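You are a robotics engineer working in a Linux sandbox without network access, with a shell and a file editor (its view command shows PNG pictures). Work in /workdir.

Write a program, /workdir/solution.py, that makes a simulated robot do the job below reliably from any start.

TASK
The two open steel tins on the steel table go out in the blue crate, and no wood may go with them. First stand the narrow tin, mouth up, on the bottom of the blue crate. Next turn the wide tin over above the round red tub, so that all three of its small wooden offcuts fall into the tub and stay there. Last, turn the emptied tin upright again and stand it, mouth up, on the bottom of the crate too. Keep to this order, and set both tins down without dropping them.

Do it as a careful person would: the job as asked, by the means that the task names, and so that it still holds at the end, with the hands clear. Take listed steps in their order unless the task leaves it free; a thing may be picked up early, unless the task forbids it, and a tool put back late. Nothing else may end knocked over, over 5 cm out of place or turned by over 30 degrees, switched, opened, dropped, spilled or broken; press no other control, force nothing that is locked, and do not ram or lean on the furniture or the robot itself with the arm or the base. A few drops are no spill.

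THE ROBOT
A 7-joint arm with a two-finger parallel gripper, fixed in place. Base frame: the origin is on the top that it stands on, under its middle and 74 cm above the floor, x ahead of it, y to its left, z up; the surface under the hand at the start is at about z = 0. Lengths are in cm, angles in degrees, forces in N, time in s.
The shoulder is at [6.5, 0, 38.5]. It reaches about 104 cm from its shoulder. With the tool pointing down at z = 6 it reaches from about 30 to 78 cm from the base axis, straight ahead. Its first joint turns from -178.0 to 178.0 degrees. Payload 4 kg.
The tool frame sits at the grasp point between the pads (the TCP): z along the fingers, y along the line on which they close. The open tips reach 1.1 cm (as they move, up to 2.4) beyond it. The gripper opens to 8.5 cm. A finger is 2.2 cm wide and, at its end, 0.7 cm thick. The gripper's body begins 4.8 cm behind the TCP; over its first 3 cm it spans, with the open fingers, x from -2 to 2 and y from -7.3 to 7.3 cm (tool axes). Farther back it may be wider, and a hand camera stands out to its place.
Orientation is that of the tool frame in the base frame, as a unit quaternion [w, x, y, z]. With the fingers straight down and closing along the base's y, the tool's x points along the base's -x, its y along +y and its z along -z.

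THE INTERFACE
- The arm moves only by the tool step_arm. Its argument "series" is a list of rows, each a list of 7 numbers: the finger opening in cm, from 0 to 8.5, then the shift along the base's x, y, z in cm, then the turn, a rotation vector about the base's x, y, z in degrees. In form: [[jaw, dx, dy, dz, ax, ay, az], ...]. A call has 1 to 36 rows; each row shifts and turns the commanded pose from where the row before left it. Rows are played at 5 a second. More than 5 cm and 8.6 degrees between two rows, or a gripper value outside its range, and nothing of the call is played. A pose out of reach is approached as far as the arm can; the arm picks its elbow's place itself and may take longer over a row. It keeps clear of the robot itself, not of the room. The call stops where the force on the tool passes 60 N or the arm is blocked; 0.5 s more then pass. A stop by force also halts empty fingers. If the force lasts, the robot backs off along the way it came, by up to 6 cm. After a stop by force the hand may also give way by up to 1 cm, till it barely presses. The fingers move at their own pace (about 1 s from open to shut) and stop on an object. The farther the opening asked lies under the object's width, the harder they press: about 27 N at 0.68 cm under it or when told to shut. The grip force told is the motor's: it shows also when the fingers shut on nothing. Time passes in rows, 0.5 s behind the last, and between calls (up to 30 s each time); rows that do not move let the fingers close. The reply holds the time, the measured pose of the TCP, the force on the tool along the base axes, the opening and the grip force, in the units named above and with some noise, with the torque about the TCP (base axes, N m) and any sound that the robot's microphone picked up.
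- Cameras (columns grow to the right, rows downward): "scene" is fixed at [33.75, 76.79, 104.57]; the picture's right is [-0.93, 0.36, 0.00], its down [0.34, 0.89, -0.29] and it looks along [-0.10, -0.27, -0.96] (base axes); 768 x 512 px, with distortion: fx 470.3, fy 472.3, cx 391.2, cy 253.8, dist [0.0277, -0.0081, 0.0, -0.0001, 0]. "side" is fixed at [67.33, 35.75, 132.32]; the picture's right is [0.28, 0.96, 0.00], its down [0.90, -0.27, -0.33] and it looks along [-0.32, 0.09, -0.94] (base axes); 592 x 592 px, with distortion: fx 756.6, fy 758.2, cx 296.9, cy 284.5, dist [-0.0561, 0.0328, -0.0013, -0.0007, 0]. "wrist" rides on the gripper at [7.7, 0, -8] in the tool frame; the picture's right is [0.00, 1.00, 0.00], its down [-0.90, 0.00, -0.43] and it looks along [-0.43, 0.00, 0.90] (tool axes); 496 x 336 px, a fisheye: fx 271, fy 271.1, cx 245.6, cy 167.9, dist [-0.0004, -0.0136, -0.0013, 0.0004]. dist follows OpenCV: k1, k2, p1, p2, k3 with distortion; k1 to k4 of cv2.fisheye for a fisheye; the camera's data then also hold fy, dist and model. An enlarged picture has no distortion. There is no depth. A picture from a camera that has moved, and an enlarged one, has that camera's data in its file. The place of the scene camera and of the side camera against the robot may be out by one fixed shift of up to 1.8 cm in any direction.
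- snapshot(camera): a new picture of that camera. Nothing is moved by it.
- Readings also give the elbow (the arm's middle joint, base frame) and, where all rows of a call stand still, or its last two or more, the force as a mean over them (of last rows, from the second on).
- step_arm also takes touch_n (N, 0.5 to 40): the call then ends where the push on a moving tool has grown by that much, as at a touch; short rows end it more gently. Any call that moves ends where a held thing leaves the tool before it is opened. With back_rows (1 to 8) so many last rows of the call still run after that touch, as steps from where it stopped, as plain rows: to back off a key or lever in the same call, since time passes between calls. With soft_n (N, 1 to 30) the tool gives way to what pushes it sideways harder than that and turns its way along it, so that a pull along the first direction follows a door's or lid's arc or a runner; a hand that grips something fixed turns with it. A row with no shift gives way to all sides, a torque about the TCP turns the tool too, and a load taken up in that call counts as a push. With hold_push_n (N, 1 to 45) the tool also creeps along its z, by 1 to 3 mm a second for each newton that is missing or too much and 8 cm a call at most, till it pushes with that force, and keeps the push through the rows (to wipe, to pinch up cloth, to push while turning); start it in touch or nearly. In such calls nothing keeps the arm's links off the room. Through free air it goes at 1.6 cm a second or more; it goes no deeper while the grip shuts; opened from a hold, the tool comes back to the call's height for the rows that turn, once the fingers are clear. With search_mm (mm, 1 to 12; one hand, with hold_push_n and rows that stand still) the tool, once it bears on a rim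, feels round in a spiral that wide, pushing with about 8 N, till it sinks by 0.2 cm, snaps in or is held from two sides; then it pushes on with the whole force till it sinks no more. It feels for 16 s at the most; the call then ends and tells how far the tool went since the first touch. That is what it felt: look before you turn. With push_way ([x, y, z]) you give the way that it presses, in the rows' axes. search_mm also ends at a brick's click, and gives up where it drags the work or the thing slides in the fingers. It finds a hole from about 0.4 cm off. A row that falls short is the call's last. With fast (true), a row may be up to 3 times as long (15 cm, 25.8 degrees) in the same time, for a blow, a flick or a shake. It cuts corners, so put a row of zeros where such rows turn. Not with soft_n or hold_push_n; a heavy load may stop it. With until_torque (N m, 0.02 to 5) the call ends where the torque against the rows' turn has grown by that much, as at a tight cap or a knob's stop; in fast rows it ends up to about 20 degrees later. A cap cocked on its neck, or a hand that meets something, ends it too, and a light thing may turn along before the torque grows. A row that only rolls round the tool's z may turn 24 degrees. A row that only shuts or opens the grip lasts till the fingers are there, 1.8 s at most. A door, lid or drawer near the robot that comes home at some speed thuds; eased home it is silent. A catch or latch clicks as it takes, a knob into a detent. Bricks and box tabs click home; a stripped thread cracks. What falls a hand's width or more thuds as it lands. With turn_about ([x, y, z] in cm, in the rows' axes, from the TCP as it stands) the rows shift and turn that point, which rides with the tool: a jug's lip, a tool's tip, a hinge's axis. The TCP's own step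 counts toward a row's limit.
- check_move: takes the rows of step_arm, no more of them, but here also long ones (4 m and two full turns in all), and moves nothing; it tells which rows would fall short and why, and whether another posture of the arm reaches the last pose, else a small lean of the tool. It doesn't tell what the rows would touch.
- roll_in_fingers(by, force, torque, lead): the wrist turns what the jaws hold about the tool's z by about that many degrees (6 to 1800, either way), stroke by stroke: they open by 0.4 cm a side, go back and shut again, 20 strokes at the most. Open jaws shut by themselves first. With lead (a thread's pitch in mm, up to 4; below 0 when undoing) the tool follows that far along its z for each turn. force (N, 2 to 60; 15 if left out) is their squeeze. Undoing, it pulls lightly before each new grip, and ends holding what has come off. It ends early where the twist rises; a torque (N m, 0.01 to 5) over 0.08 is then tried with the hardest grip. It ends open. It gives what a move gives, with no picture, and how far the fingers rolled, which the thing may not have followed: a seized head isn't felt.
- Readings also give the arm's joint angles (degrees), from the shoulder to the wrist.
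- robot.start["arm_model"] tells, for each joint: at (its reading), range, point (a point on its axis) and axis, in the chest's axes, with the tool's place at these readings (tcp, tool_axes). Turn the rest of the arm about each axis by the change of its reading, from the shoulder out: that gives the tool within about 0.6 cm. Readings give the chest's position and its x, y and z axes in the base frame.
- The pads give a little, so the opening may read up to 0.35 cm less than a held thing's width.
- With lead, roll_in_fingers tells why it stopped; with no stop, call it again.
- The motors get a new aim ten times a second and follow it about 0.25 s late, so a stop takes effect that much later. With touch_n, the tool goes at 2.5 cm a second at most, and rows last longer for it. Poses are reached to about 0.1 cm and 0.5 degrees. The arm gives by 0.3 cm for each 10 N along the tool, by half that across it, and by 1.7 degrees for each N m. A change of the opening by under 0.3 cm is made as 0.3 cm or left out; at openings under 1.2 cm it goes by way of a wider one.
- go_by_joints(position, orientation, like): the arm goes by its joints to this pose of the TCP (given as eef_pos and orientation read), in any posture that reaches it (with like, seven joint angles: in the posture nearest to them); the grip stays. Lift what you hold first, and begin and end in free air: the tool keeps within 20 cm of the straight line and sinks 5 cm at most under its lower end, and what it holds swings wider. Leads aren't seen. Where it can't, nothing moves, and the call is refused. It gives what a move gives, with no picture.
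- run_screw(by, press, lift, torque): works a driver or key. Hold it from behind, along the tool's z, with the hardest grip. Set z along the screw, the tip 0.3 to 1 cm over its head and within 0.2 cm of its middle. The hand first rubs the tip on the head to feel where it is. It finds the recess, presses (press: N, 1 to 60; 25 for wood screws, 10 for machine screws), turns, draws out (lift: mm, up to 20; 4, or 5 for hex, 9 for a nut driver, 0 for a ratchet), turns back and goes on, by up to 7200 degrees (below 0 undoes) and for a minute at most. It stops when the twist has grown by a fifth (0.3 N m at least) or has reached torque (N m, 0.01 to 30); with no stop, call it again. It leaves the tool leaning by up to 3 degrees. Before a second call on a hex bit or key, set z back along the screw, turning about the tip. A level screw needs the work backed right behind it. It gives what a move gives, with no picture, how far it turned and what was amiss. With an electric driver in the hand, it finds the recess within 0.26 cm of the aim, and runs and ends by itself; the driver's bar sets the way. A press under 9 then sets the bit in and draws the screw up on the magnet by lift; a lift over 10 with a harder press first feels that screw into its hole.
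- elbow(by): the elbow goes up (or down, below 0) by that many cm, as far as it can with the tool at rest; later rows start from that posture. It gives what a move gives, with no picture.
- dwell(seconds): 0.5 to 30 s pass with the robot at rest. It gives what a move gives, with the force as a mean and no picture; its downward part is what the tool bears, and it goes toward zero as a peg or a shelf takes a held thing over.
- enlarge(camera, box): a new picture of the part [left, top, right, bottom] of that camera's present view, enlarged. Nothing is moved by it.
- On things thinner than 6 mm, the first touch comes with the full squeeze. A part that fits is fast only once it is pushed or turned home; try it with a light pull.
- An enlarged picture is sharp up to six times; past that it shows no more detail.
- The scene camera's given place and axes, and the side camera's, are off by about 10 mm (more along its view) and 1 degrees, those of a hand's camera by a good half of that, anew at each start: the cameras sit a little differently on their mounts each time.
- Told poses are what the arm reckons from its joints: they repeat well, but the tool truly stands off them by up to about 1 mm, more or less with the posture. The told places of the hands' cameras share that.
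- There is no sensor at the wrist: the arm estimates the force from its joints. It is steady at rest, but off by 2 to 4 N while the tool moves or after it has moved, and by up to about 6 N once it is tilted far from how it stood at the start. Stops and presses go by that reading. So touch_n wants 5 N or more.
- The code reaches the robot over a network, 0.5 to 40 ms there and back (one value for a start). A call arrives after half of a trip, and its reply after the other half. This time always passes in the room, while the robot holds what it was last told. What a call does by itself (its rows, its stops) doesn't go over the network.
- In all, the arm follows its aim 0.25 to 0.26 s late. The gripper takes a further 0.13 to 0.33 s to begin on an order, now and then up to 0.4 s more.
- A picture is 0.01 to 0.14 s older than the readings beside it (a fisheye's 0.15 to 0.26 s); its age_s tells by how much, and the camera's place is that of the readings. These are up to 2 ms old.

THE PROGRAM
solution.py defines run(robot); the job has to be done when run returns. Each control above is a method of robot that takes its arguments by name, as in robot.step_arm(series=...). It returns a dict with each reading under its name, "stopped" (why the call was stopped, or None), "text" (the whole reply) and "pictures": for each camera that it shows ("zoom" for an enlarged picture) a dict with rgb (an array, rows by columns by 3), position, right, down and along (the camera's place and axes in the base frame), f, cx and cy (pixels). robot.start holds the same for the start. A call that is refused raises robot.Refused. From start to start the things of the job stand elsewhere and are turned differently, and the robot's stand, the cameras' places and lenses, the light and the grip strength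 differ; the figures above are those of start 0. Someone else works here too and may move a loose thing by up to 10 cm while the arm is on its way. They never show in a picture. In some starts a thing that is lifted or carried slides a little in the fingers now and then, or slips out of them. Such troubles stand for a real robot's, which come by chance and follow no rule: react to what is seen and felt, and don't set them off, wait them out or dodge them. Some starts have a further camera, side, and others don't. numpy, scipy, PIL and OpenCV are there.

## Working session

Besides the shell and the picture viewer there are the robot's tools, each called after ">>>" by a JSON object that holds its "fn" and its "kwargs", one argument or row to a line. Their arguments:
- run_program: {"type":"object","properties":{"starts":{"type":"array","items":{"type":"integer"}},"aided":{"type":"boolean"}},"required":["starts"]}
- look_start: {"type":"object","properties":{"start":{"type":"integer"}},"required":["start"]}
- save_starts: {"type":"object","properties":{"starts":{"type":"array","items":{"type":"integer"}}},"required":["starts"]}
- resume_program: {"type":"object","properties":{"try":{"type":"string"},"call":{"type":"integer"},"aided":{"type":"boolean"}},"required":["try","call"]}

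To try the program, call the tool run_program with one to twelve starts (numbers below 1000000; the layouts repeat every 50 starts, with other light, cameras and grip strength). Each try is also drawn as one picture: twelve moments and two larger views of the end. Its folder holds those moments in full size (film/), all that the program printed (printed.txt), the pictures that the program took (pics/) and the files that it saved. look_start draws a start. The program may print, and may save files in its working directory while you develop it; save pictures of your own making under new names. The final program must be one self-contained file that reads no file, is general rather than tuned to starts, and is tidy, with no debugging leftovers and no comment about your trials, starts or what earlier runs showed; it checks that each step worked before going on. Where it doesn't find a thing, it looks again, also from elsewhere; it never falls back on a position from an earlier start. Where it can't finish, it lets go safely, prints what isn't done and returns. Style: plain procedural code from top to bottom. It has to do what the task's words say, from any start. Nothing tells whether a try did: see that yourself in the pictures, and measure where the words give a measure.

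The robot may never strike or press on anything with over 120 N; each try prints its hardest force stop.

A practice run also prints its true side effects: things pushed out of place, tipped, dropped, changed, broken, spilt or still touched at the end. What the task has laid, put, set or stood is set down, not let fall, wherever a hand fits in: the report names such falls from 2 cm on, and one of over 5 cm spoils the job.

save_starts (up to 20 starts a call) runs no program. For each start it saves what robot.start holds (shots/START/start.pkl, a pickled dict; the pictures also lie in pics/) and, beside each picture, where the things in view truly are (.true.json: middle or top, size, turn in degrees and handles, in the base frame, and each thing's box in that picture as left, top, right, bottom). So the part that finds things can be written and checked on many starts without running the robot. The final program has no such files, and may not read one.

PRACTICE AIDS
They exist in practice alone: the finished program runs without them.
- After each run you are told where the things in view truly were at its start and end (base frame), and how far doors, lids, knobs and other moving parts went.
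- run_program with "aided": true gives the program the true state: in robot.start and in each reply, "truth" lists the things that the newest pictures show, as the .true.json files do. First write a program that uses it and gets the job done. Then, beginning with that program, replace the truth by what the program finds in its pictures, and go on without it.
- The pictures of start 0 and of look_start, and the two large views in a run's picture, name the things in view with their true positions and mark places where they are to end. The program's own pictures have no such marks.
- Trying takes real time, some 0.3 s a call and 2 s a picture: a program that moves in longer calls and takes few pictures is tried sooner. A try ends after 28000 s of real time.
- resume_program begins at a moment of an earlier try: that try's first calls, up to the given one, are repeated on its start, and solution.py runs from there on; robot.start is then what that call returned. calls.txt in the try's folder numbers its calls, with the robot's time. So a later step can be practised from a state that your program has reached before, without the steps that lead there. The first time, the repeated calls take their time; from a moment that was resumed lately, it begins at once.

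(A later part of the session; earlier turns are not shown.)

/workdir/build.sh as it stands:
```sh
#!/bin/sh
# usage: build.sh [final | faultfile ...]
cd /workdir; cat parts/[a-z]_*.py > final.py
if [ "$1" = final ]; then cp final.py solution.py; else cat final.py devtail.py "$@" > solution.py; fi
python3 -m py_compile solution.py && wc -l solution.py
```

```bash
cd /workdir && cat parts/c_base.py parts/f_act.py
```

```text
# ---------------------------------------------------------------- moving

def tool_pose(job):
    w, x, y, z = job["reading"]["orientation"]
    return np.array(job["reading"]["eef_pos"], float), Rotation.from_quat([x, y, z, w]).as_matrix()


def play(job, P, R, **options):
    """Takes the tool along a route; tells whether it got to the end."""
    for part in np.array_split(np.arange(len(P)), (len(P) - 1) // 32 + 1):
        here = tool_pose(job)
        lead = straight(here[0][None], here[1][None], P[part[:1]], R[part[:1]])
        way, turned = np.vstack([here[0], lead[0][0], P[part[1:]]]), np.vstack([[here[1]], lead[1][0], R[part[1:]]])
        steps = np.hstack([np.diff(way, axis=0), np.degrees(rotvec(turned[1:] @ transposed(turned[:-1])))])
        pieces = np.ceil(np.maximum(np.linalg.norm(steps[:, :3], axis=1) / 4.5, np.linalg.norm(steps[:, 3:], axis=1) / 8) + 1e-6)
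        steps = np.repeat(steps / pieces[:, None], pieces.astype(int), 0)
        for first in range(0, len(steps), 36):
            rows = [[job["jaw"], *step] for step in steps[first:first + 36].tolist()]
            job["reading"] = job["robot"].step_arm(series=rows, **options)
            if job["reading"]["stopped"]:
                return False
        if np.linalg.norm(tool_pose(job)[0] - way[-1]) > 1.5:
            return False
    return True


def move(job, P, R, step=3.0, **options):
    """Takes the tool straight to a pose, `step` cm a row at most."""
    P0, R0 = tool_pose(job)
    turn = rotvec(R @ R0.T)
    t = shares(np.linalg.norm(P - P0) * 3.0 / step, np.degrees(np.linalg.norm(turn)))[:, None]
    return play(job, P0 + (P - P0) * t, rotmat(turn * t) @ R0, **options)


def lift(job, z, step=3.0):
    P, R = tool_pose(job)
    return P[2] > z - 0.5 or move(job, np.append(P[:2], z), R, step)


def travel(job, P, R):
    """Takes the tool to a pose the way that plans do: up, then across."""
    here = from_here(job)[0]
    way = transfer(job["arm"], here["q"][None], here["P"][None], here["R"][None], P[None], R[None])
    return play(job, way[0][0], way[1][0])


def set_jaw(job, opening):
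    job["jaw"] = opening
    job["reading"] = job["robot"].step_arm(series=[[opening, 0, 0, 0, 0, 0, 0]] * 3)


# ---------------------------------------------------------------- getting a view

def unwind(job):
    """Brings the arm into its plain posture, with the empty hand high ahead of it."""
    lift(job, VIEW_Z + 7)
    heading = float(bearing(tool_pose(job)[0] - job["arm"]["shoulder"]))
    x, y, z, w = Rotation.from_matrix(leaning(heading, 15.0)).as_quat().tolist()
    for reach, height in ((40, 45), (30, 50), (50, 45), (25, 60)):
        position = placed([*job["arm"]["shoulder"][:2], heading], np.array([reach, 0, height])).tolist()
        try:
            job["reading"] = job["robot"].go_by_joints(position=position, orientation=[w, x, y, z], like=[heading, 15, 0, 100, 0, 50, 0])
            return
        except job["robot"].Refused:
            continue


def view_from_above(job, target, z=VIEW_Z, used=()):
    """Takes the empty hand to where its camera sees a point, and looks."""
    job["jaw"] = FREE_HAND["open"]
    plans = extend(job, from_here(job), view_goals(target, z, FREE_HAND, used), FREE_HAND, False)
    if not plans:
        unwind(job)
        plans = extend(job, from_here(job), view_goals(target, max(z, VIEW_Z), FREE_HAND, used), FREE_HAND, False)
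    if plans:
        travel(job, plans[0]["P"], plans[0]["R"])
    look(job)


def top_of(job, name):
    return np.append(job["world"][name][:2], HEIGHT[name])


def search(job, names):
    """Looks over the whole work area, from one place after another, till the named things are found."""
    scene = job["robot"].start["pictures"]["scene"]
    middle = np.subtract(scene["position"], np.multiply(scene["along"], scene["position"][2] / scene["along"][2]))
    for turn, scale in ((0, 1.0), (-25, 0.8), (25, 0.8), (-20, 1.3), (20, 1.3), (0, 0.6)):
        if any(name not in job["world"] for name in names):
            view_from_above(job, scale * spin(turn) @ middle, VIEW_Z + 10)
    missing = [name for name in names if name not in job["world"]]
    if missing:
        raise RuntimeError("found no upright " + " and no ".join(NAMES[name] for name in missing))


def find(job, name):
    """Gets a fresh sight of a thing: from here, from above its last place, or else anywhere."""
    lift(job, CARRY_Z)
    look(job)
    for z in (VIEW_Z, VIEW_Z - 5):
        if name not in job["seen"] and name in job["world"]:
            view_from_above(job, top_of(job, name), z, [heading_of(tool_pose(job)[1])])
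    if name not in job["seen"]:
        job["world"].pop(name, None)
        search(job, [name])


def survey(job):
    """Finds all things and the control panel, looks at them from several sides and calibrates the cameras on them."""
    look(job)
    note_panel(job, job["views"])
    search(job, THINGS)
    views, used = list(job["views"]), []
    for _ in range(3):
        view_from_above(job, (top_of(job, "narrow") + top_of(job, "wide")) / 2, OVERVIEW_Z, used)
        views, used = views + job["views"], used + [heading_of(tool_pose(job)[1])]
        if note_panel(job, views):
            break
    for _ in range(3):
        sightings = list(job["sightings"])
        for name, z in (("crate", VIEW_Z), ("tub", VIEW_Z), ("tub", 15.0), ("wide", VIEW_Z), ("narrow", VIEW_Z)):
            view_from_above(job, top_of(job, name), z, [heading_of(tool_pose(job)[1])] if name == "tub" else [])
            for new in job["sightings"]:
                sightings = with_sighting(sightings, new)
        if calibrate(job, sightings):
            break
    note_panel(job, views)


# ---------------------------------------------------------------- handling a tin

def holding(job):
    """Whether the fingers still stand on the tin; if not, they open."""
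    grip = job["grip"]
    if abs(job["reading"]["opening"] - grip["width"]) < 0.55:
        return True
    job["world"][grip["tin"]] = held_foot(job) * [1, 1, 0]
    job["grip"] = None
    set_jaw(job, grip["open"])
    return False


def pick(job, tin):
    """Takes a tin up.  The hand stays empty where something has been moved or the grip fails."""
    job["reading"] = job["robot"].elbow(by=20)
    choice = plan_errand(job, tin)
    if not choice:
        unwind(job)
        choice = plan_errand(job, tin)
    if not choice:
        raise RuntimeError("the arm has no way to take the %s and do its errand" % NAMES[tin])
    grip, plan = choice
    heading = heading_of(plan["stages"][0][1][0])
    job["jaw"] = grip["open"]
    P, R = upright_poses(grip, job["world"][tin], heading)
    if not travel(job, np.append(P[:2], CARRY_Z), R) or look(job) > 1.5:
        return
    P, R = upright_poses(grip, job["world"][tin], heading)
    if not move(job, P + 6.5 * UP, R) or look(job) > 1.5 or tin not in job["seen"]:
        return
    P, R = upright_poses(grip, job["world"][tin], heading)
    if not (move(job, P + 6 * UP, R) and move(job, P, R, step=0.4, touch_n=8)):
        return
    set_jaw(job, 0.0)
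    job["grip"] = grip
    if holding(job):
        lift(job, P[2] + 4, step=1.0)
        if holding(job):
            look_in_hand(job)


def set_down(job, z):
    """Lowers the tin till it is felt to stand on a surface at height z, and lets go.

    A touch that comes too high is tried again harder; if it stays too high, the tin is kept in the hand.
    """
    grip, (P, R) = job["grip"], tool_pose(job)
    P = P - UP * (held_foot(job)[2] - z)
    move(job, P + 2.5 * UP, R, step=0.5, touch_n=12)
    for force, leeway in ((6, 0.7), (9, 1.0), (12, 1.8)):
        if not holding(job) or held_foot(job)[2] > z + 3.5:
            return
        move(job, P - 2.0 * UP, R, step=0.15, touch_n=force)
        if holding(job) and held_foot(job)[2] < z + leeway:
            job["world"][grip["tin"]] = np.append(held_foot(job)[:2], z)
            job["grip"] = None
            set_jaw(job, grip["open"])
            lift(job, P[2] + 5, step=1.0)
            return


def put_back(job):
    """Stands the tin in the hand where it was taken from."""
    grip = job["grip"]
    plans = extend(job, from_here(job), pick_goals(job, grip), grip, True)
    if plans and travel(job, *(part[0] for part in plans[0]["stages"][0])):
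        set_down(job, job["world"][grip["tin"]][2])


def approach(job):
    """Carries the tin to the start of its next stage and returns that stage; None where things have changed."""
    plans = plan_carry(job, from_here(job), job["grip"])
    if not plans and lift(job, CARRY_Z):
        job["reading"] = job["robot"].elbow(by=20)
        plans = plan_carry(job, from_here(job), job["grip"])
    if not plans:
        return put_back(job)
    P, R = plans[0]["stages"][0]
    arrived = travel(job, P[0], R[0])
    if not holding(job):
        return None
    rim = job["grip"]["rim"]
    moved = look(job)
    look_in_hand(job)
    return (P, R) if arrived and max(moved, np.linalg.norm(job["grip"]["rim"] - rim)) < 1.0 else None


def look_past_tin(job):
    """Steps back with the tin till the hand's camera has the tub in view; tells whether the tub is seen."""
    grip = job["grip"]
    plans = extend(job, from_here(job), view_goals(top_of(job, "tub"), CARRY_Z, grip), grip, True)
    plans = plan_carry(job, plans, grip) or plans
    if plans:
        travel(job, *(part[0] for part in plans[0]["stages"][0]))
    look(job)
    return "tub" in job["seen"]


def pour(job):
    """Turns the wide tin over above the tub and upright again, and sees whether it is empty."""
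    stage = approach(job)
    if stage and "tub" not in job["seen"]:
        stage = look_past_tin(job) and holding(job) and approach(job)
    if not stage:
        return
    P, R = stage
    tub, half, full = job["world"]["tub"], len(P) // 4, len(P) // 2 + 1
    going = play(job, P[:half], R[:half])
    if going:
        look(job)
        going = apart("tub", job["world"]["tub"], tub) < 1.2 and play(job, P[half:full], R[half:full])
    if not holding(job):
        return
    job["reading"] = job["robot"].dwell(seconds=1.0)
    back = full + np.argmin(np.linalg.norm(R[full:] - tool_pose(job)[1], axis=(1, 2)))
    play(job, P[back:], R[back:])
    if holding(job):
        view = look_in_hand(job)
        job["poured"] = not wood_in_tin(view, held_foot(job))


def place(job):
    """Stands the tin on the crate's bottom."""
    if approach(job):
        set_down(job, CRATE_FLOOR)
        lift(job, CARRY_Z)


def deliver(job, tin):
    """Does a tin's errand step by step, until the tin is seen standing in the crate."""
    job["stood"].discard(tin)
    for _ in range(25):
        if not (job["grip"] and holding(job)):
            find(job, tin)
            if in_crate(job["world"], job["world"][tin]) and (tin == "narrow" or job["poured"]):
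                job["stood"].add(tin)
                return
            pick(job, tin)
        elif tin == "wide" and not job["poured"]:
            pour(job)
        else:
            place(job)
    raise RuntimeError("too many attempts with the %s have failed" % NAMES[tin])


def count_offcuts(job):
    """Counts the offcuts in the tub, from a second side too if some are hidden."""
    for _ in range(2):
        if job["offcuts"] < 3:
            find(job, "tub")
            view_from_above(job, top_of(job, "tub"), 20.0, [heading_of(tool_pose(job)[1])] if job["offcuts"] else [])
            if "tub" in job["seen"]:
                job["offcuts"] = max(job["offcuts"], offcuts_in_tub(job["seen"]["tub"]["view"], job["world"]["tub"]))


def let_go(job):
    """Stands a tin that is still in the hand back where it was, or else on what lies under it, and clears the hand."""
    if job["grip"] and holding(job):
        put_back(job)
    if job["grip"]:
        P, R = tool_pose(job)
        move(job, P - UP * held_foot(job)[2], R, step=0.4, touch_n=8)
        set_jaw(job, job["grip"]["open"])
        job["grip"] = None
    lift(job, VIEW_Z)


def report(job):
    """Prints what is not done."""
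    undone = ["the %s does not stand in the crate" % NAMES[tin] for tin in ("narrow", "wide") if tin not in job["stood"]]
    if not job["poured"]:
        undone.append("the wide tin is not emptied")
    elif job["offcuts"] < 3:
        undone.append("only %d of the 3 offcuts were seen in the tub" % job["offcuts"])
    print("Not done: " + "; ".join(undone) + "." if undone else "Done.")


def run(robot):
    job = {"robot": robot, "reading": robot.start, "arm": read_arm(robot.start), "jaw": FREE_HAND["open"],
           "fix": {camera: np.zeros(6) for camera in robot.start["pictures"]},
           "world": {}, "seen": {}, "grip": None, "stood": set(), "poured": False, "offcuts": 0}
    try:
        survey(job)
        deliver(job, "narrow")
        deliver(job, "wide")
        count_offcuts(job)
        view_from_above(job, top_of(job, "crate"))
        for tin in ("narrow", "wide"):      # a last check, which mends what has been undone meanwhile
            deliver(job, tin)
    except (RuntimeError, robot.Refused) as reason:
        print("Giving up:", reason)
        let_go(job)
    report(job)
```

```bash
cd /workdir && cat parts/d_see.py; cat devtail.py f_noside.py scan.py
```

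```text
# ---------------------------------------------------------------- pictures

def project(view, fix, points):
    """Pixels of points; `fix` is the shift and turn of the camera against its told place."""
    axes = view["axes"] @ rotmat(np.radians(fix[3:]))
    x, y, z = np.moveaxis((points - view["position"] - view["axes"] @ fix[:3]) @ axes, -1, 0)
    k, r = view["dist"], np.hypot(x, y) + 1e-9
    angle = np.minimum(np.arctan2(r, z), 1.3)
    if view["model"] == "fisheye":
        scale = angle * np.polyval([k[3], k[2], k[1], k[0], 1], angle ** 2) / r
        u, v = x * scale, y * scale
    else:
        t = np.tan(np.minimum(angle, 0.95))
        a, b, radial = x * t / r, y * t / r, np.polyval([k[4], k[1], k[0], 1], t * t)
        u = a * radial + 2 * k[2] * a * b + k[3] * (t * t + 2 * a * a)
        v = b * radial + 2 * k[3] * a * b + k[2] * (t * t + 2 * b * b)
    return np.stack([view["cx"] + view["f"] * u, view["cy"] + view["fy"] * v], -1)


def sample(image, pixels):
    """Values of an image at pixels; NaN outside it."""
    flat = pixels.reshape(-1, 2).astype(np.float32)
    padded = np.resize(flat, (len(flat) // 1000 + 1, 1000, 2))
    values = cv2.remap(image, padded, None, cv2.INTER_LINEAR, borderValue=np.nan)
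    return values.ravel()[:len(flat)].reshape(pixels.shape[:-1])


def shown(view, measure, points):
    """A colour measure of the picture at points of the room; NaN where they are out of sight."""
    return sample(view[measure], project(view, view["fix"], points))


def robot_bodies(job, camera):
    """The parts of the hand and the arm that a camera can see, each as a cloud of points."""
    P, R = tool_pose(job)
    balls = hand_balls(max(job["reading"]["opening"], 0.0))
    if camera == "wrist":
        balls = balls[balls[:, 2] > -6.9]
    balls = np.column_stack([P + balls[:, :3] @ R.T, balls[:, 3] + 0.15])
    if camera != "wrist":
        joints = forward(job["arm"], np.array([job["reading"]["joint angles"]], float))[0][0]
        links = np.vstack([np.linspace(joints[a], joints[b], 12) for a, b in ((0, 1), (1, 3), (3, 5))])
        balls = np.vstack([balls + [0, 0, 0, 0.8], np.column_stack([links, np.full(len(links), 5.0)])])
    shell = np.vstack([circle(np.cos(a), np.sin(a), 10) for a in (-1.2, -0.6, 0, 0.6, 1.2)])
    return list(balls[:, None, :3] + balls[:, None, 3:] * shell)


def take_view(job, camera, bodies):
    """A new picture with the colour measures that tell the things apart; NaN where `bodies` are in the way."""
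    view = dict(job["robot"].snapshot(camera=camera)["pictures"][camera], camera=camera, fix=job["fix"][camera])
    view["axes"] = np.column_stack([view[key] for key in ("right", "down", "along")])
    rgb = cv2.GaussianBlur(view["rgb"].astype(np.float32), (0, 0), 0.7)
    for body in bodies:
        cv2.fillConvexPoly(rgb, cv2.convexHull(project(view, view["fix"], body).astype(np.int32)), (np.nan,) * 3)
    r, g, b = np.moveaxis(rgb, -1, 0)
    total = r + g + b + 30
    view["red"], view["green"] = (r - np.maximum(g, b)) / total, (g - np.maximum(r, b)) / total
    view["warm"] = (np.minimum(r, 1.15 * g) - b) / total
    blue = (b - np.maximum(r, 0.9 * g)) / total
    view["blue"] = np.clip(blue, 0.04, 0.2)
    view["mouth"] = -np.log(total) - 12 * np.maximum(blue, 0)       # darker than the table, not blue
    return view


def level_grid(centre, span, step, z):
    """A square grid of points at one height."""
    shifts = np.arange(-int(span / step), int(span / step) + 1) * step
    x, y = np.meshgrid(centre[0] + shifts, centre[1] + shifts)
    return np.stack([x, y, np.full(x.shape, z)], -1)


# ---------------------------------------------------------------- outlines of things

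# For each thing: the measure that drops across its outline, and by how much at least.
EDGES = {"narrow": ("mouth", 0.06), "wide": ("mouth", 0.04), "tub": ("red", 0.03), "crate": ("blue", 0.02)}
EDGE_RADIUS = {"narrow": 3.3, "wide": 4.8, "tub": 6.15}


def in_base(name, poses, points):
    """Points of a thing's own frame for rows of its poses: (x, y, turn) of the crate, (x, y, z) of the others."""
    poses = np.asarray(poses)[..., None, :]
    if name == "crate":
        return points @ transposed(spin(poses[..., 0, 2])) + poses * [1, 1, 0]
    return points + poses


def outline(name, poses, eye):
    """Points on a thing's outline as seen from `eye`, and their outward directions, in its own frame."""
    if name == "crate":
        along = np.linspace(-0.85, 0.85, 14)
        normals = np.repeat([[1.0, 0, 0], [-1, 0, 0], [0, 1, 0], [0, -1, 0]], len(along), 0)
        points = (normals + np.tile(along, 4)[:, None] * np.cross(UP, normals)) * np.append(CRATE_OUTSIDE - 0.2, 0)
        own_eye = (eye - poses * [1, 1, 0])[..., None, :] @ spin(poses[..., 2])
        facing = np.sum((own_eye - points) * normals, -1, keepdims=True) > 0
        return points + UP * np.where(facing, 1.4, HEIGHT[name] - 0.4), normals
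    normals = circle(1.0, 0.0, 48)
    if name == "tub":
        normals = normals[normals @ (eye - poses) < RADIUS[name] + 0.2 * eye[2]]
    return normals * EDGE_RADIUS[name] + UP * HEIGHT[name], normals


def trace(view, name, pose, points, normals, width):
    """Where an outline truly runs near its expected place: its points, their pixels and the pixel normals."""
    measure, drop = EDGES[name]
    at, out, ahead = (project(view, view["fix"], in_base(name, pose, points + d))
                      for d in (0, width * normals, 0.1 * np.cross(UP, normals)))
    across = (ahead - at)[:, ::-1] * [1, -1]
    across /= np.linalg.norm(across, axis=1, keepdims=True) + 1e-9
    reach = np.sum((out - at) * across, 1)
    across *= np.sign(reach)[:, None]
    line = at[:, None] + (np.maximum(np.abs(reach), 2.0)[:, None] * np.linspace(-1, 1, 41))[..., None] * across[:, None]
    inner, outer = sample(view[measure], line - across[:, None]), sample(view[measure], line + across[:, None])
    if name == "crate":     # only its outermost edge counts, not those of its holes
        outer = np.maximum.accumulate(outer[:, ::-1], 1)[:, ::-1]
    fall = inner - outer
    best, each = np.argmax(np.nan_to_num(fall), 1), np.arange(len(points))
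    good = np.isfinite(fall).all(1) & (fall[each, best] > drop) & (best % 40 > 0)
    return {"name": name, "view": view, "points": points[good], "pixels": line[each, best][good], "across": across[good]}


def misfit(sighting, fix, pose):
    """Distances in pixels between a traced outline and the thing at a pose."""
    pixels = project(sighting["view"], fix, in_base(sighting["name"], pose, sighting["points"]))
    return np.sum((pixels - sighting["pixels"]) * sighting["across"], 1)


def free_part(name):
    """Which of a pose's three numbers are measured."""
    return np.array([1.0, 1.0, 1.0 if name == "crate" else 0.0])


def fit(sightings, pose, free):
    """Fits the free numbers of a thing's pose to its traced outlines."""
    cost = lambda d: np.concatenate([misfit(s, s["view"]["fix"], pose + d * free) for s in sightings] + [0.3 * d])
    return pose + least_squares(cost, np.zeros(3), loss="cauchy").x * free


def refine(view, name, pose, free):
    """Traces a thing's outline in one picture ever more closely and fits its pose to it."""
    for width in (2.0, 1.5) if name == "crate" else (0.5, 0.3):
        sighting = trace(view, name, pose, *outline(name, pose, view["position"]), width)
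        pose = fit([sighting], pose, free)
    return dict(sighting, pose=pose)


def ring_scores(view, name, pose, span):
    """For a grid of poses of a round thing: how well its rim shows (up to 1), and what part of it is in sight.

    The score is high where the picture has sharp edges that run along the rim, however faint they are.
    """
    measure, drop = EDGES[name]
    step, radius = 0.2, EDGE_RADIUS[name]
    grid = level_grid(pose, span + radius, step, pose[2] + HEIGHT[name])
    image = shown(view, measure, grid)
    slope = -(cv2.Sobel(image, -1, 1, 0) + 1j * cv2.Sobel(image, -1, 0, 1)) / 4
    known, slope = np.isfinite(slope), np.nan_to_num(slope)
    size = np.abs(slope)
    weight = size ** 2 / (size ** 2 + drop ** 2 + cv2.blur(size, (7, 7)) ** 2 / 2)
    offset = level_grid([0, 0], radius + 0.5, step, 0) @ [1, 1j, 0]
    ring = np.maximum(1 - np.abs(np.abs(offset) - radius) / step, 0)
    round_ring = lambda field, kernel: cv2.filter2D(field.astype(np.float32), -1, kernel * ring / ring.sum(), borderType=0)
    score = sum(round_ring(weight * wave(n * np.angle(slope)), wave(n * np.angle(offset))) for n in (1, 2, 3) for wave in (np.cos, np.sin)) / 3
    seen = round_ring(known, 1.0)
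    return (grid - UP * HEIGHT[name]).reshape(-1, 3), (score / np.maximum(seen, 0.6)).ravel(), seen.ravel()


def crate_scores(view, poses, gap):
    """For rows of poses of the crate: how well its outline shows (up to 1), and what part of it is in sight."""
    points, normals = outline("crate", poses, view["position"])
    rim, inner, outer, beyond = (shown(view, "blue", in_base("crate", poses, points + s * normals))
                                 for s in (-gap / 2, -gap, gap, gap + 1.5))
    drop = np.clip((np.maximum(inner, rim) - np.maximum(outer, np.nan_to_num(beyond))) / 0.07, -1, 1)
    seen = np.isfinite(drop).mean(1)
    return poses, np.nansum(drop, 1) / len(normals) / np.maximum(seen, 0.5), seen


def candidates(view, name, pose, span, turn_span=0.0, count=3):
    """The likeliest places of a thing within `span` of a pose, each fitted to the picture; the best comes first."""
    if name == "crate":
        turns = np.arange(-int(turn_span / 5), int(turn_span / 5) + 1) * 5.0
        poses = np.vstack([level_grid(pose, span, 1.5, pose[2] + turn).reshape(-1, 3) for turn in turns])
        poses, score, seen = crate_scores(view, poses, 1.6)
        score -= 0.003 * np.linalg.norm((poses - pose) * [1, 1, 0.1], axis=1)
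    else:
        poses, score, seen = ring_scores(view, name, pose, span)
    found = []
    for _ in range(count):
        best = np.argmax(score)
        if score[best] > 0.2:
            sighting = dict(refine(view, name, poses[best], free_part(name)), score=score[best], seen=seen[best])
            if name == "crate":
                _, (sighting["score"],), (sighting["seen"],) = crate_scores(view, sighting["pose"][None], 0.7)
            found.append(sighting)
        score[np.linalg.norm((poses - poses[best]) * [1, 1, 0.2], axis=1) < 3] = -1
    return sorted(found, key=lambda sighting: -sighting["score"])


def inside(view, name, pose, measure):
    """A measure's values over the mouth of a tin or of the tub."""
    disc = np.vstack([circle(f * RADIUS[name], HEIGHT[name], int(100 * f)) for f in np.arange(0.05, 0.85, 0.05)])
    values = shown(view, measure, pose + disc)
    return values[np.isfinite(values)]



# ======== development wrapper (not part of the final program)
import pickle as _pk, builtins as _bi, time as _tm, traceback as _tb
_LOG=[]; _J={}; _depth=[0]
def _p(*a):
    with open('log.txt','a') as f: _bi.print(' '*_depth[0],*a,file=f)
_NM={'screw tin':'narrow','offcut tin':'wide','red kit tub':'tub'}
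def _truth():
    w={}
    for r in [_J['start']]+[e[2] for e in _LOG]:
        for t in r.get('truth') or []:
            if t['name'] in _NM: w[_NM[t['name']]]=np.array(t['centre'][:2]+[t['foot_top_z'][0]])
            if t['name']=='good crate': w['crate']=np.array(t['top'][:2]+[t['yaw']])
    return w
class _Rec:
    def __init__(s,r): s.r=r; s.start=r.start; s.Refused=r.Refused; _J['start']=dict(r.start)
    def __getattr__(s,n):
        def f(**k):
            r=getattr(s.r,n)(**k); _LOG.append((n,k,dict(r)))
            if n not in('snapshot','dwell','check_move'):
                t=r['text']; i=t.find('heard')
                _p('>%d %s t%.0f n%d'%(len(_LOG),n[:5],r['time_s'],len(k.get('series',[]))),np.round(r['eef_pos'],1),np.round(r['joint angles']).astype(int),'F',np.round(r['ft_force']).astype(int),'o',r['opening'],('STOP '+r['stopped'][:90]) if r['stopped'] else '',t[i:i+30] if i>=0 else '')
            return r
        return f
def _wrap(n,after=None):
    f=globals()[n]
    def g(*a,**k):
        if not after: _p(n,*[x for x in a if isinstance(x,str)]); _depth[0]+=1
        t=_tm.process_time()
        try: r=f(*a,**k)
        finally:
            if not after: _depth[0]-=1
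        if after: _p(n,'%.1fs'%(_tm.process_time()-t),after(r,*a))
        return r
    globals()[n]=g
def _seen(r,job):
    w=_truth(); o='moved %.1f'%r
    for n,s in job['seen'].items():
        d=job['world'][n]-w[n] if n in w else job['world'][n]
        if n=='crate' and n in w: d[2]=wrap(2*d[2])/2
        o+=' | %s %s %.2f/%.1f %s'%(n[:2],s['view']['camera'][:2],s['score'],s['seen'],np.round(d,1).tolist())
    return o
for _n in('survey','find','search','pick','pour','place','set_down','let_go','count_offcuts','unwind','look_past_tin'):
    if _n in globals(): _wrap(_n)
_wrap('look',_seen)
_wrap('calibrate',lambda r,job,s:'%s n%d %s'%(r,len(s),{c:np.round(f,1).tolist() for c,f in job['fix'].items()}))
_wrap('note_panel',lambda r,job,v:(r,job['world'].get('panel')))
_wrap('look_in_hand',lambda r,job:'%s wood %s'%(np.round(job['grip']['axes'].T@job['grip']['rim'],2),job['grip']['tin']=='wide' and wood_in_tin(r,held_foot(job))))
_wrap('plan_errand',lambda r,job,tin:r and 'lean %.0f open %.1f slack %.1f'%(np.degrees(np.arccos(-r[0]['axes'][2,2])),r[0]['open'],r[1]['slack']))
_wrap('offcuts_in_tub',lambda r,*a:r)
import copy as _cp
_SH=[]; _tv=take_view
def take_view(job,camera,bodies):
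    v=_tv(job,camera,bodies)
    import sys as _s
    _SH.append(dict(n=len(_LOG),camera=camera,picture=_LOG[-1][2]['pictures'][camera],with_tin=_s._getframe(1).f_code.co_name!='look_in_hand',truth=_truth(),reading={k:job['reading'][k] for k in('eef_pos','orientation','opening','joint angles')},**_cp.deepcopy({k:job[k] for k in('world','grip','poured')})))
    _J['job']=job
    return v
#FAULTS
_run=run
def run(robot):
    np.set_printoptions(suppress=True,linewidth=200,precision=2)
    try: _run(_Rec(robot))
    finally: _pk.dump(dict(start=_J['start'],log=_LOG,shots=_SH,fix=_J['job']['fix']),open('log.pkl','wb'))
_run2=run
def run(robot):
    robot.start['pictures'].pop('side',None); _run2(robot)
import sys,re,glob
for d in sorted(sum([glob.glob(a) for a in sys.argv[1:]],[])):
    L=open(d+'/log.txt').read().split('\n')
    ci=[i for i,l in enumerate(L) if 'calibrate' in l]
    side='side' in L[ci[-1]]
    mv=[float(re.search(r'moved (\S+)',l).group(1)) for l in L[ci[-1]:] if ' moved ' in l and 'look' in l]
    mv0=[float(re.search(r'moved (\S+)',l).group(1)) for l in L[:ci[-1]] if ' moved ' in l and 'look' in l]
    hand=[re.search(r'\[(.*)\]',l).group(1).split() for l in L if 'look_in_hand' in l]
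    steps=''.join({'pick':'K','pour':'R','place':'P','unwind':'U','search':'S'}.get(l.split()[0],'') for l in L if l.strip())
    plans=[re.sub(r'.*s lean','',l).replace(' open','/').replace(' slack','/').replace(' ','') for l in L if 'plan_errand' in l]
    print(d[9:],'side' if side else 'NOSIDE','cal',len(ci),'mv0 %.1f mv %.1f'%(max(mv0[1:]),max(mv)),steps,plans,'z',[float(h[2]) for h in hand],[l.split()[-1] for l in L if 'offcuts_in' in l],'STOPS',sum('STOP' in l for l in L))
```

```bash
cd /workdir && cat parts/e_know.py; ./build.sh
```

```text
# ---------------------------------------------------------------- keeping track of things

LEAST_SCORE = {"narrow": 0.5, "wide": 0.45, "tub": 0.4, "crate": 0.7}


def in_crate(world, pose):
    return "crate" in world and bool(np.all(np.abs(within(world["crate"], pose)[:2]) < CRATE_INSIDE))


def apart(name, a, b):
    """How far a thing has gone between two of its poses."""
    if name == "crate":
        return np.hypot(*(a - b)[:2]) + 0.35 * abs(wrap(2 * (a[2] - b[2])) / 2)
    return np.hypot(*(a - b)[:2])


def believable(job, sighting):
    """Whether a match is good enough, has the thing's colour and lies where the thing can stand."""
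    name, view, pose = sighting["name"], sighting["view"], sighting["pose"]
    if sighting["score"] < LEAST_SCORE[name] or sighting["seen"] < 0.4:
        return False
    if name == "crate":
        return True
    red, blue = inside(view, name, pose, "red"), inside(view, name, pose, "blue")
    if len(red) < 60 or box_distance(pose, *STAND_BOXES[0]) < 3:
        return False
    if name == "tub":
        return np.median(red) > 0.12
    others = [other for other in RADIUS if other in job["seen"] and other != name]
    clear = all(apart(name, pose, job["world"][other]) > RADIUS[name] + 1 for other in others)
    return clear and np.median(red) < 0.1 and np.median(blue) < 0.1 and (pose[2] > 0) == in_crate(job["world"], pose)


def starting_points(job, view, name):
    """Where to search a picture for a thing: round its last place if it has one, else everywhere."""
    world = job["world"]
    if name in world and name != "crate":
        return [(np.append(world[name][:2], foot), 13.0, 0.0) for foot in (0.0, CRATE_FLOOR)[:1 if name == "tub" else 2]]
    if name in world:
        return [(world[name], 12.0, 30.0)]
    if name != "crate":
        return [(np.zeros(3), 110.0, 0.0)]
    grid = level_grid([0, 0], 120.0, 1.0, HEIGHT["crate"] / 2)
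    blue = cv2.blur(np.float32(shown(view, "blue", grid) > 0.1), (31, 31))
    return [(grid[blue > 0.8 * blue.max()].mean(0) * [1, 1, 0], 15.0, 90.0)] if blue.max() > 0.2 else []


def sight(job, view, name):
    """The best believable match of a thing in one picture, or None."""
    known = job["world"].get(name)
    found = [s for start in starting_points(job, view, name) for s in candidates(view, name, *start) if believable(job, s)]
    for sighting in found:
        stays = known is not None and apart(name, sighting["pose"], known) < 2
        sighting["close"] = name != "crate" and np.linalg.norm(sighting["pose"] - view["position"]) < 55
        sighting["trust"] = sighting["score"] + 0.4 * sighting["seen"] + 0.15 * stays + 0.4 * sighting["close"]
    return max(found, key=lambda sighting: sighting["trust"], default=None)


def look(job):
    """Looks with every camera and updates the places of the things; returns how far the farthest has moved."""
    job["reading"] = job["robot"].dwell(seconds=0.5)
    P, R = tool_pose(job)
    held = [P + tin_edges(job["grip"], 0.4, 24) @ R.T] if job["grip"] else []
    job["views"] = [take_view(job, camera, robot_bodies(job, camera) + held) for camera in job["fix"]]
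    job["seen"], job["sightings"], moved = {}, [], 0.0
    for name in THINGS:
        if job["grip"] and job["grip"]["tin"] == name:
            continue
        sightings = [s for s in (sight(job, view, name) for view in job["views"]) if s]
        if sightings:
            best = job["seen"][name] = max(sightings, key=lambda sighting: sighting["trust"])
            job["sightings"] += [s for s in sightings if apart(name, s["pose"], best["pose"]) < 9]
            agreeing = [s for s in sightings if apart(name, s["pose"], best["pose"]) < 2.5]
            pose = best["pose"] if best["close"] else fit(agreeing, best["pose"], free_part(name))
            shift = apart(name, pose, job["world"][name]) if name in job["world"] else np.inf
            if shift > (1.5 if name == "crate" else 0.8) or best["close"]:
                job["world"][name], moved = pose, max(moved, shift)
    return moved


def panel_in(view):
    """The control panel's place from its coloured marks in one picture, and how many marks bear it out."""
    grid = level_grid(view["position"], 90.0, 0.3, PANEL_MARKS_Z)
    blobs = {}
    for colour, level, least, most in (("green", 0.12, 2.5, 9), ("warm", 0.22, 15, 60)):
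        _, _, stats, middles = cv2.connectedComponentsWithStats(np.uint8(shown(view, colour, grid) > level))
        area = stats[:, cv2.CC_STAT_AREA] * 0.3 ** 2
        blobs[colour] = (middles[(area > least) & (area < most)] * 0.3 + grid[0, 0, :2]) @ [1, 1j]
    marks = np.array([mark for _, mark in PANEL_MARKS])
    best = (None, 0)
    for (colour_a, a), (colour_b, b) in itertools.combinations(PANEL_MARKS, 2):
        for p, q in itertools.product(blobs[colour_a], blobs[colour_b]):
            if abs(abs(q - p) - abs(b - a)) < 0.8:
                turn = np.angle((q - p) / (b - a))
                at = p + (marks - a) * np.exp(1j * turn)
                gaps = np.array([np.abs(blobs[colour] - spot).min(initial=9) for (colour, _), spot in zip(PANEL_MARKS, at)])
                in_sight = np.isfinite(shown(view, "green", np.column_stack([at.real, at.imag, np.full(len(at), PANEL_MARKS_Z)])))
                support = np.sum(np.where(gaps < 1.5, 1 - gaps / 10, -0.4 * in_sight))
                if support > best[1]:
                    best = (np.array([at[0].real, at[0].imag, np.degrees(turn)]), support)
    return best


def note_panel(job, views):
    """Notes the control panel's place from the best of some pictures; tells whether that place is sure."""
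    frame, support = max((panel_in(view) for view in views), key=lambda found: found[1])
    if support > 2.3:
        job["world"]["panel"] = frame
    return support > 3.3


def with_sighting(sightings, new):
    """Adds a sighting to those kept for calibration.  Where the thing has been moved, its older ones go."""
    camera = new["view"]["camera"]
    before = [s for s in sightings if s["name"] == new["name"] and s["view"]["camera"] == camera]
    if before and apart(new["name"], before[-1]["pose"], new["pose"]) > (4.0 if camera == "wrist" else 1.5):
        return [s for s in sightings if s["name"] != new["name"]] + [new]
    if before and camera != "wrist":
        return [s for s in sightings if s is not before[-1]] + [max(new, before[-1], key=lambda s: s["trust"])]
    return sightings + [new]


def calibrate(job, sightings):
    """Finds how each camera truly sits, from the outlines of the same things in many pictures.

    Returns whether the outlines agree.  Those that do not are left out, the worst first.
    """
    cameras = list(job["fix"])
    doubt = np.array([[0.6] * 6 if camera == "wrist" else [1.5, 1.5, 2.0, 1.0, 1.0, 1.0] for camera in cameras])
    poses = np.array([job["world"][name] for name in THINGS])
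    free = np.array([free_part(name) for name in THINGS])
    unpack = lambda x: (dict(zip(cameras, x[12:].reshape(-1, 6))), dict(zip(THINGS, poses + free * x[:12].reshape(4, 3))))

    def misfits(x):
        fixes, places = unpack(x)
        return [misfit(s, fixes[s["view"]["camera"]], places[s["name"]]) for s in sightings]

    x, total = np.concatenate([np.zeros(12), *job["fix"].values()]), len(sightings)
    cost = lambda x: np.concatenate([*misfits(x), 0.01 * x[:12], 2 * x[12:] / doubt.ravel()])
    while len(sightings) > 0.7 * total:
        x = least_squares(cost, x, loss="soft_l1", ftol=1e-4).x
        errors = [np.median(np.abs(m)) for m in misfits(x)]
        if max(errors) < 1.5:
            fixes, places = unpack(x)
            for camera in cameras:
                job["fix"][camera][:] = fixes[camera]
            job["world"].update(places)
            return True
        sightings = [s for s, error in zip(sightings, errors) if error < max(errors)]
    return False


def held_foot(job):
    """Where the foot of the tin in the hand is, if the tin is upright."""
    P, R = tool_pose(job)
    return P + R @ job["grip"]["rim"] - UP * HEIGHT[job["grip"]["tin"]]


def look_in_hand(job):
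    """Measures where the upright tin sits in the fingers; returns the picture."""
    job["reading"] = job["robot"].dwell(seconds=0.5)
    grip, foot = job["grip"], held_foot(job)
    view = take_view(job, "wrist", robot_bodies(job, "wrist") if grip["side"] else [])
    found = [s for drop in (0.0, 0.5, 1.0, 1.5, 2.0) for s in candidates(view, grip["tin"], foot - drop * UP, 2.0, count=1)]
    found = [s for s in found if s["score"] > 0.4 and apart(grip["tin"], s["pose"], foot) < 2.5]
    if found:
        best = refine(view, grip["tin"], max(found, key=lambda s: s["score"])["pose"], np.ones(3))
        grip["rim"] = grip["rim"] + (best["pose"] - foot) @ tool_pose(job)[1]
    return view


def wood_in_tin(view, foot):
    """Whether some of what the wide tin's mouth shows is clearly warmer in colour than its steel."""
    warm = inside(view, "wide", foot, "warm")
    return len(warm) < 60 or np.mean(warm > np.percentile(warm, 10) + 0.07) > 0.015


def offcuts_in_tub(view, pose):
    """How many offcuts the pale patches in the tub make up."""
    step, radius = 0.1, RADIUS["tub"] - 1.0
    grid = level_grid(pose, radius, step, 2.0)
    pale = (shown(view, "red", grid) < 0.12) & (np.linalg.norm((grid - pose)[..., :2], axis=-1) < radius)
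    areas = cv2.connectedComponentsWithStats(np.uint8(pale))[2][1:, cv2.CC_STAT_AREA] * step ** 2
    return int(np.ceil(areas[areas > 1.5] / OFFCUT_AREA).sum())
1206 solution.py
```

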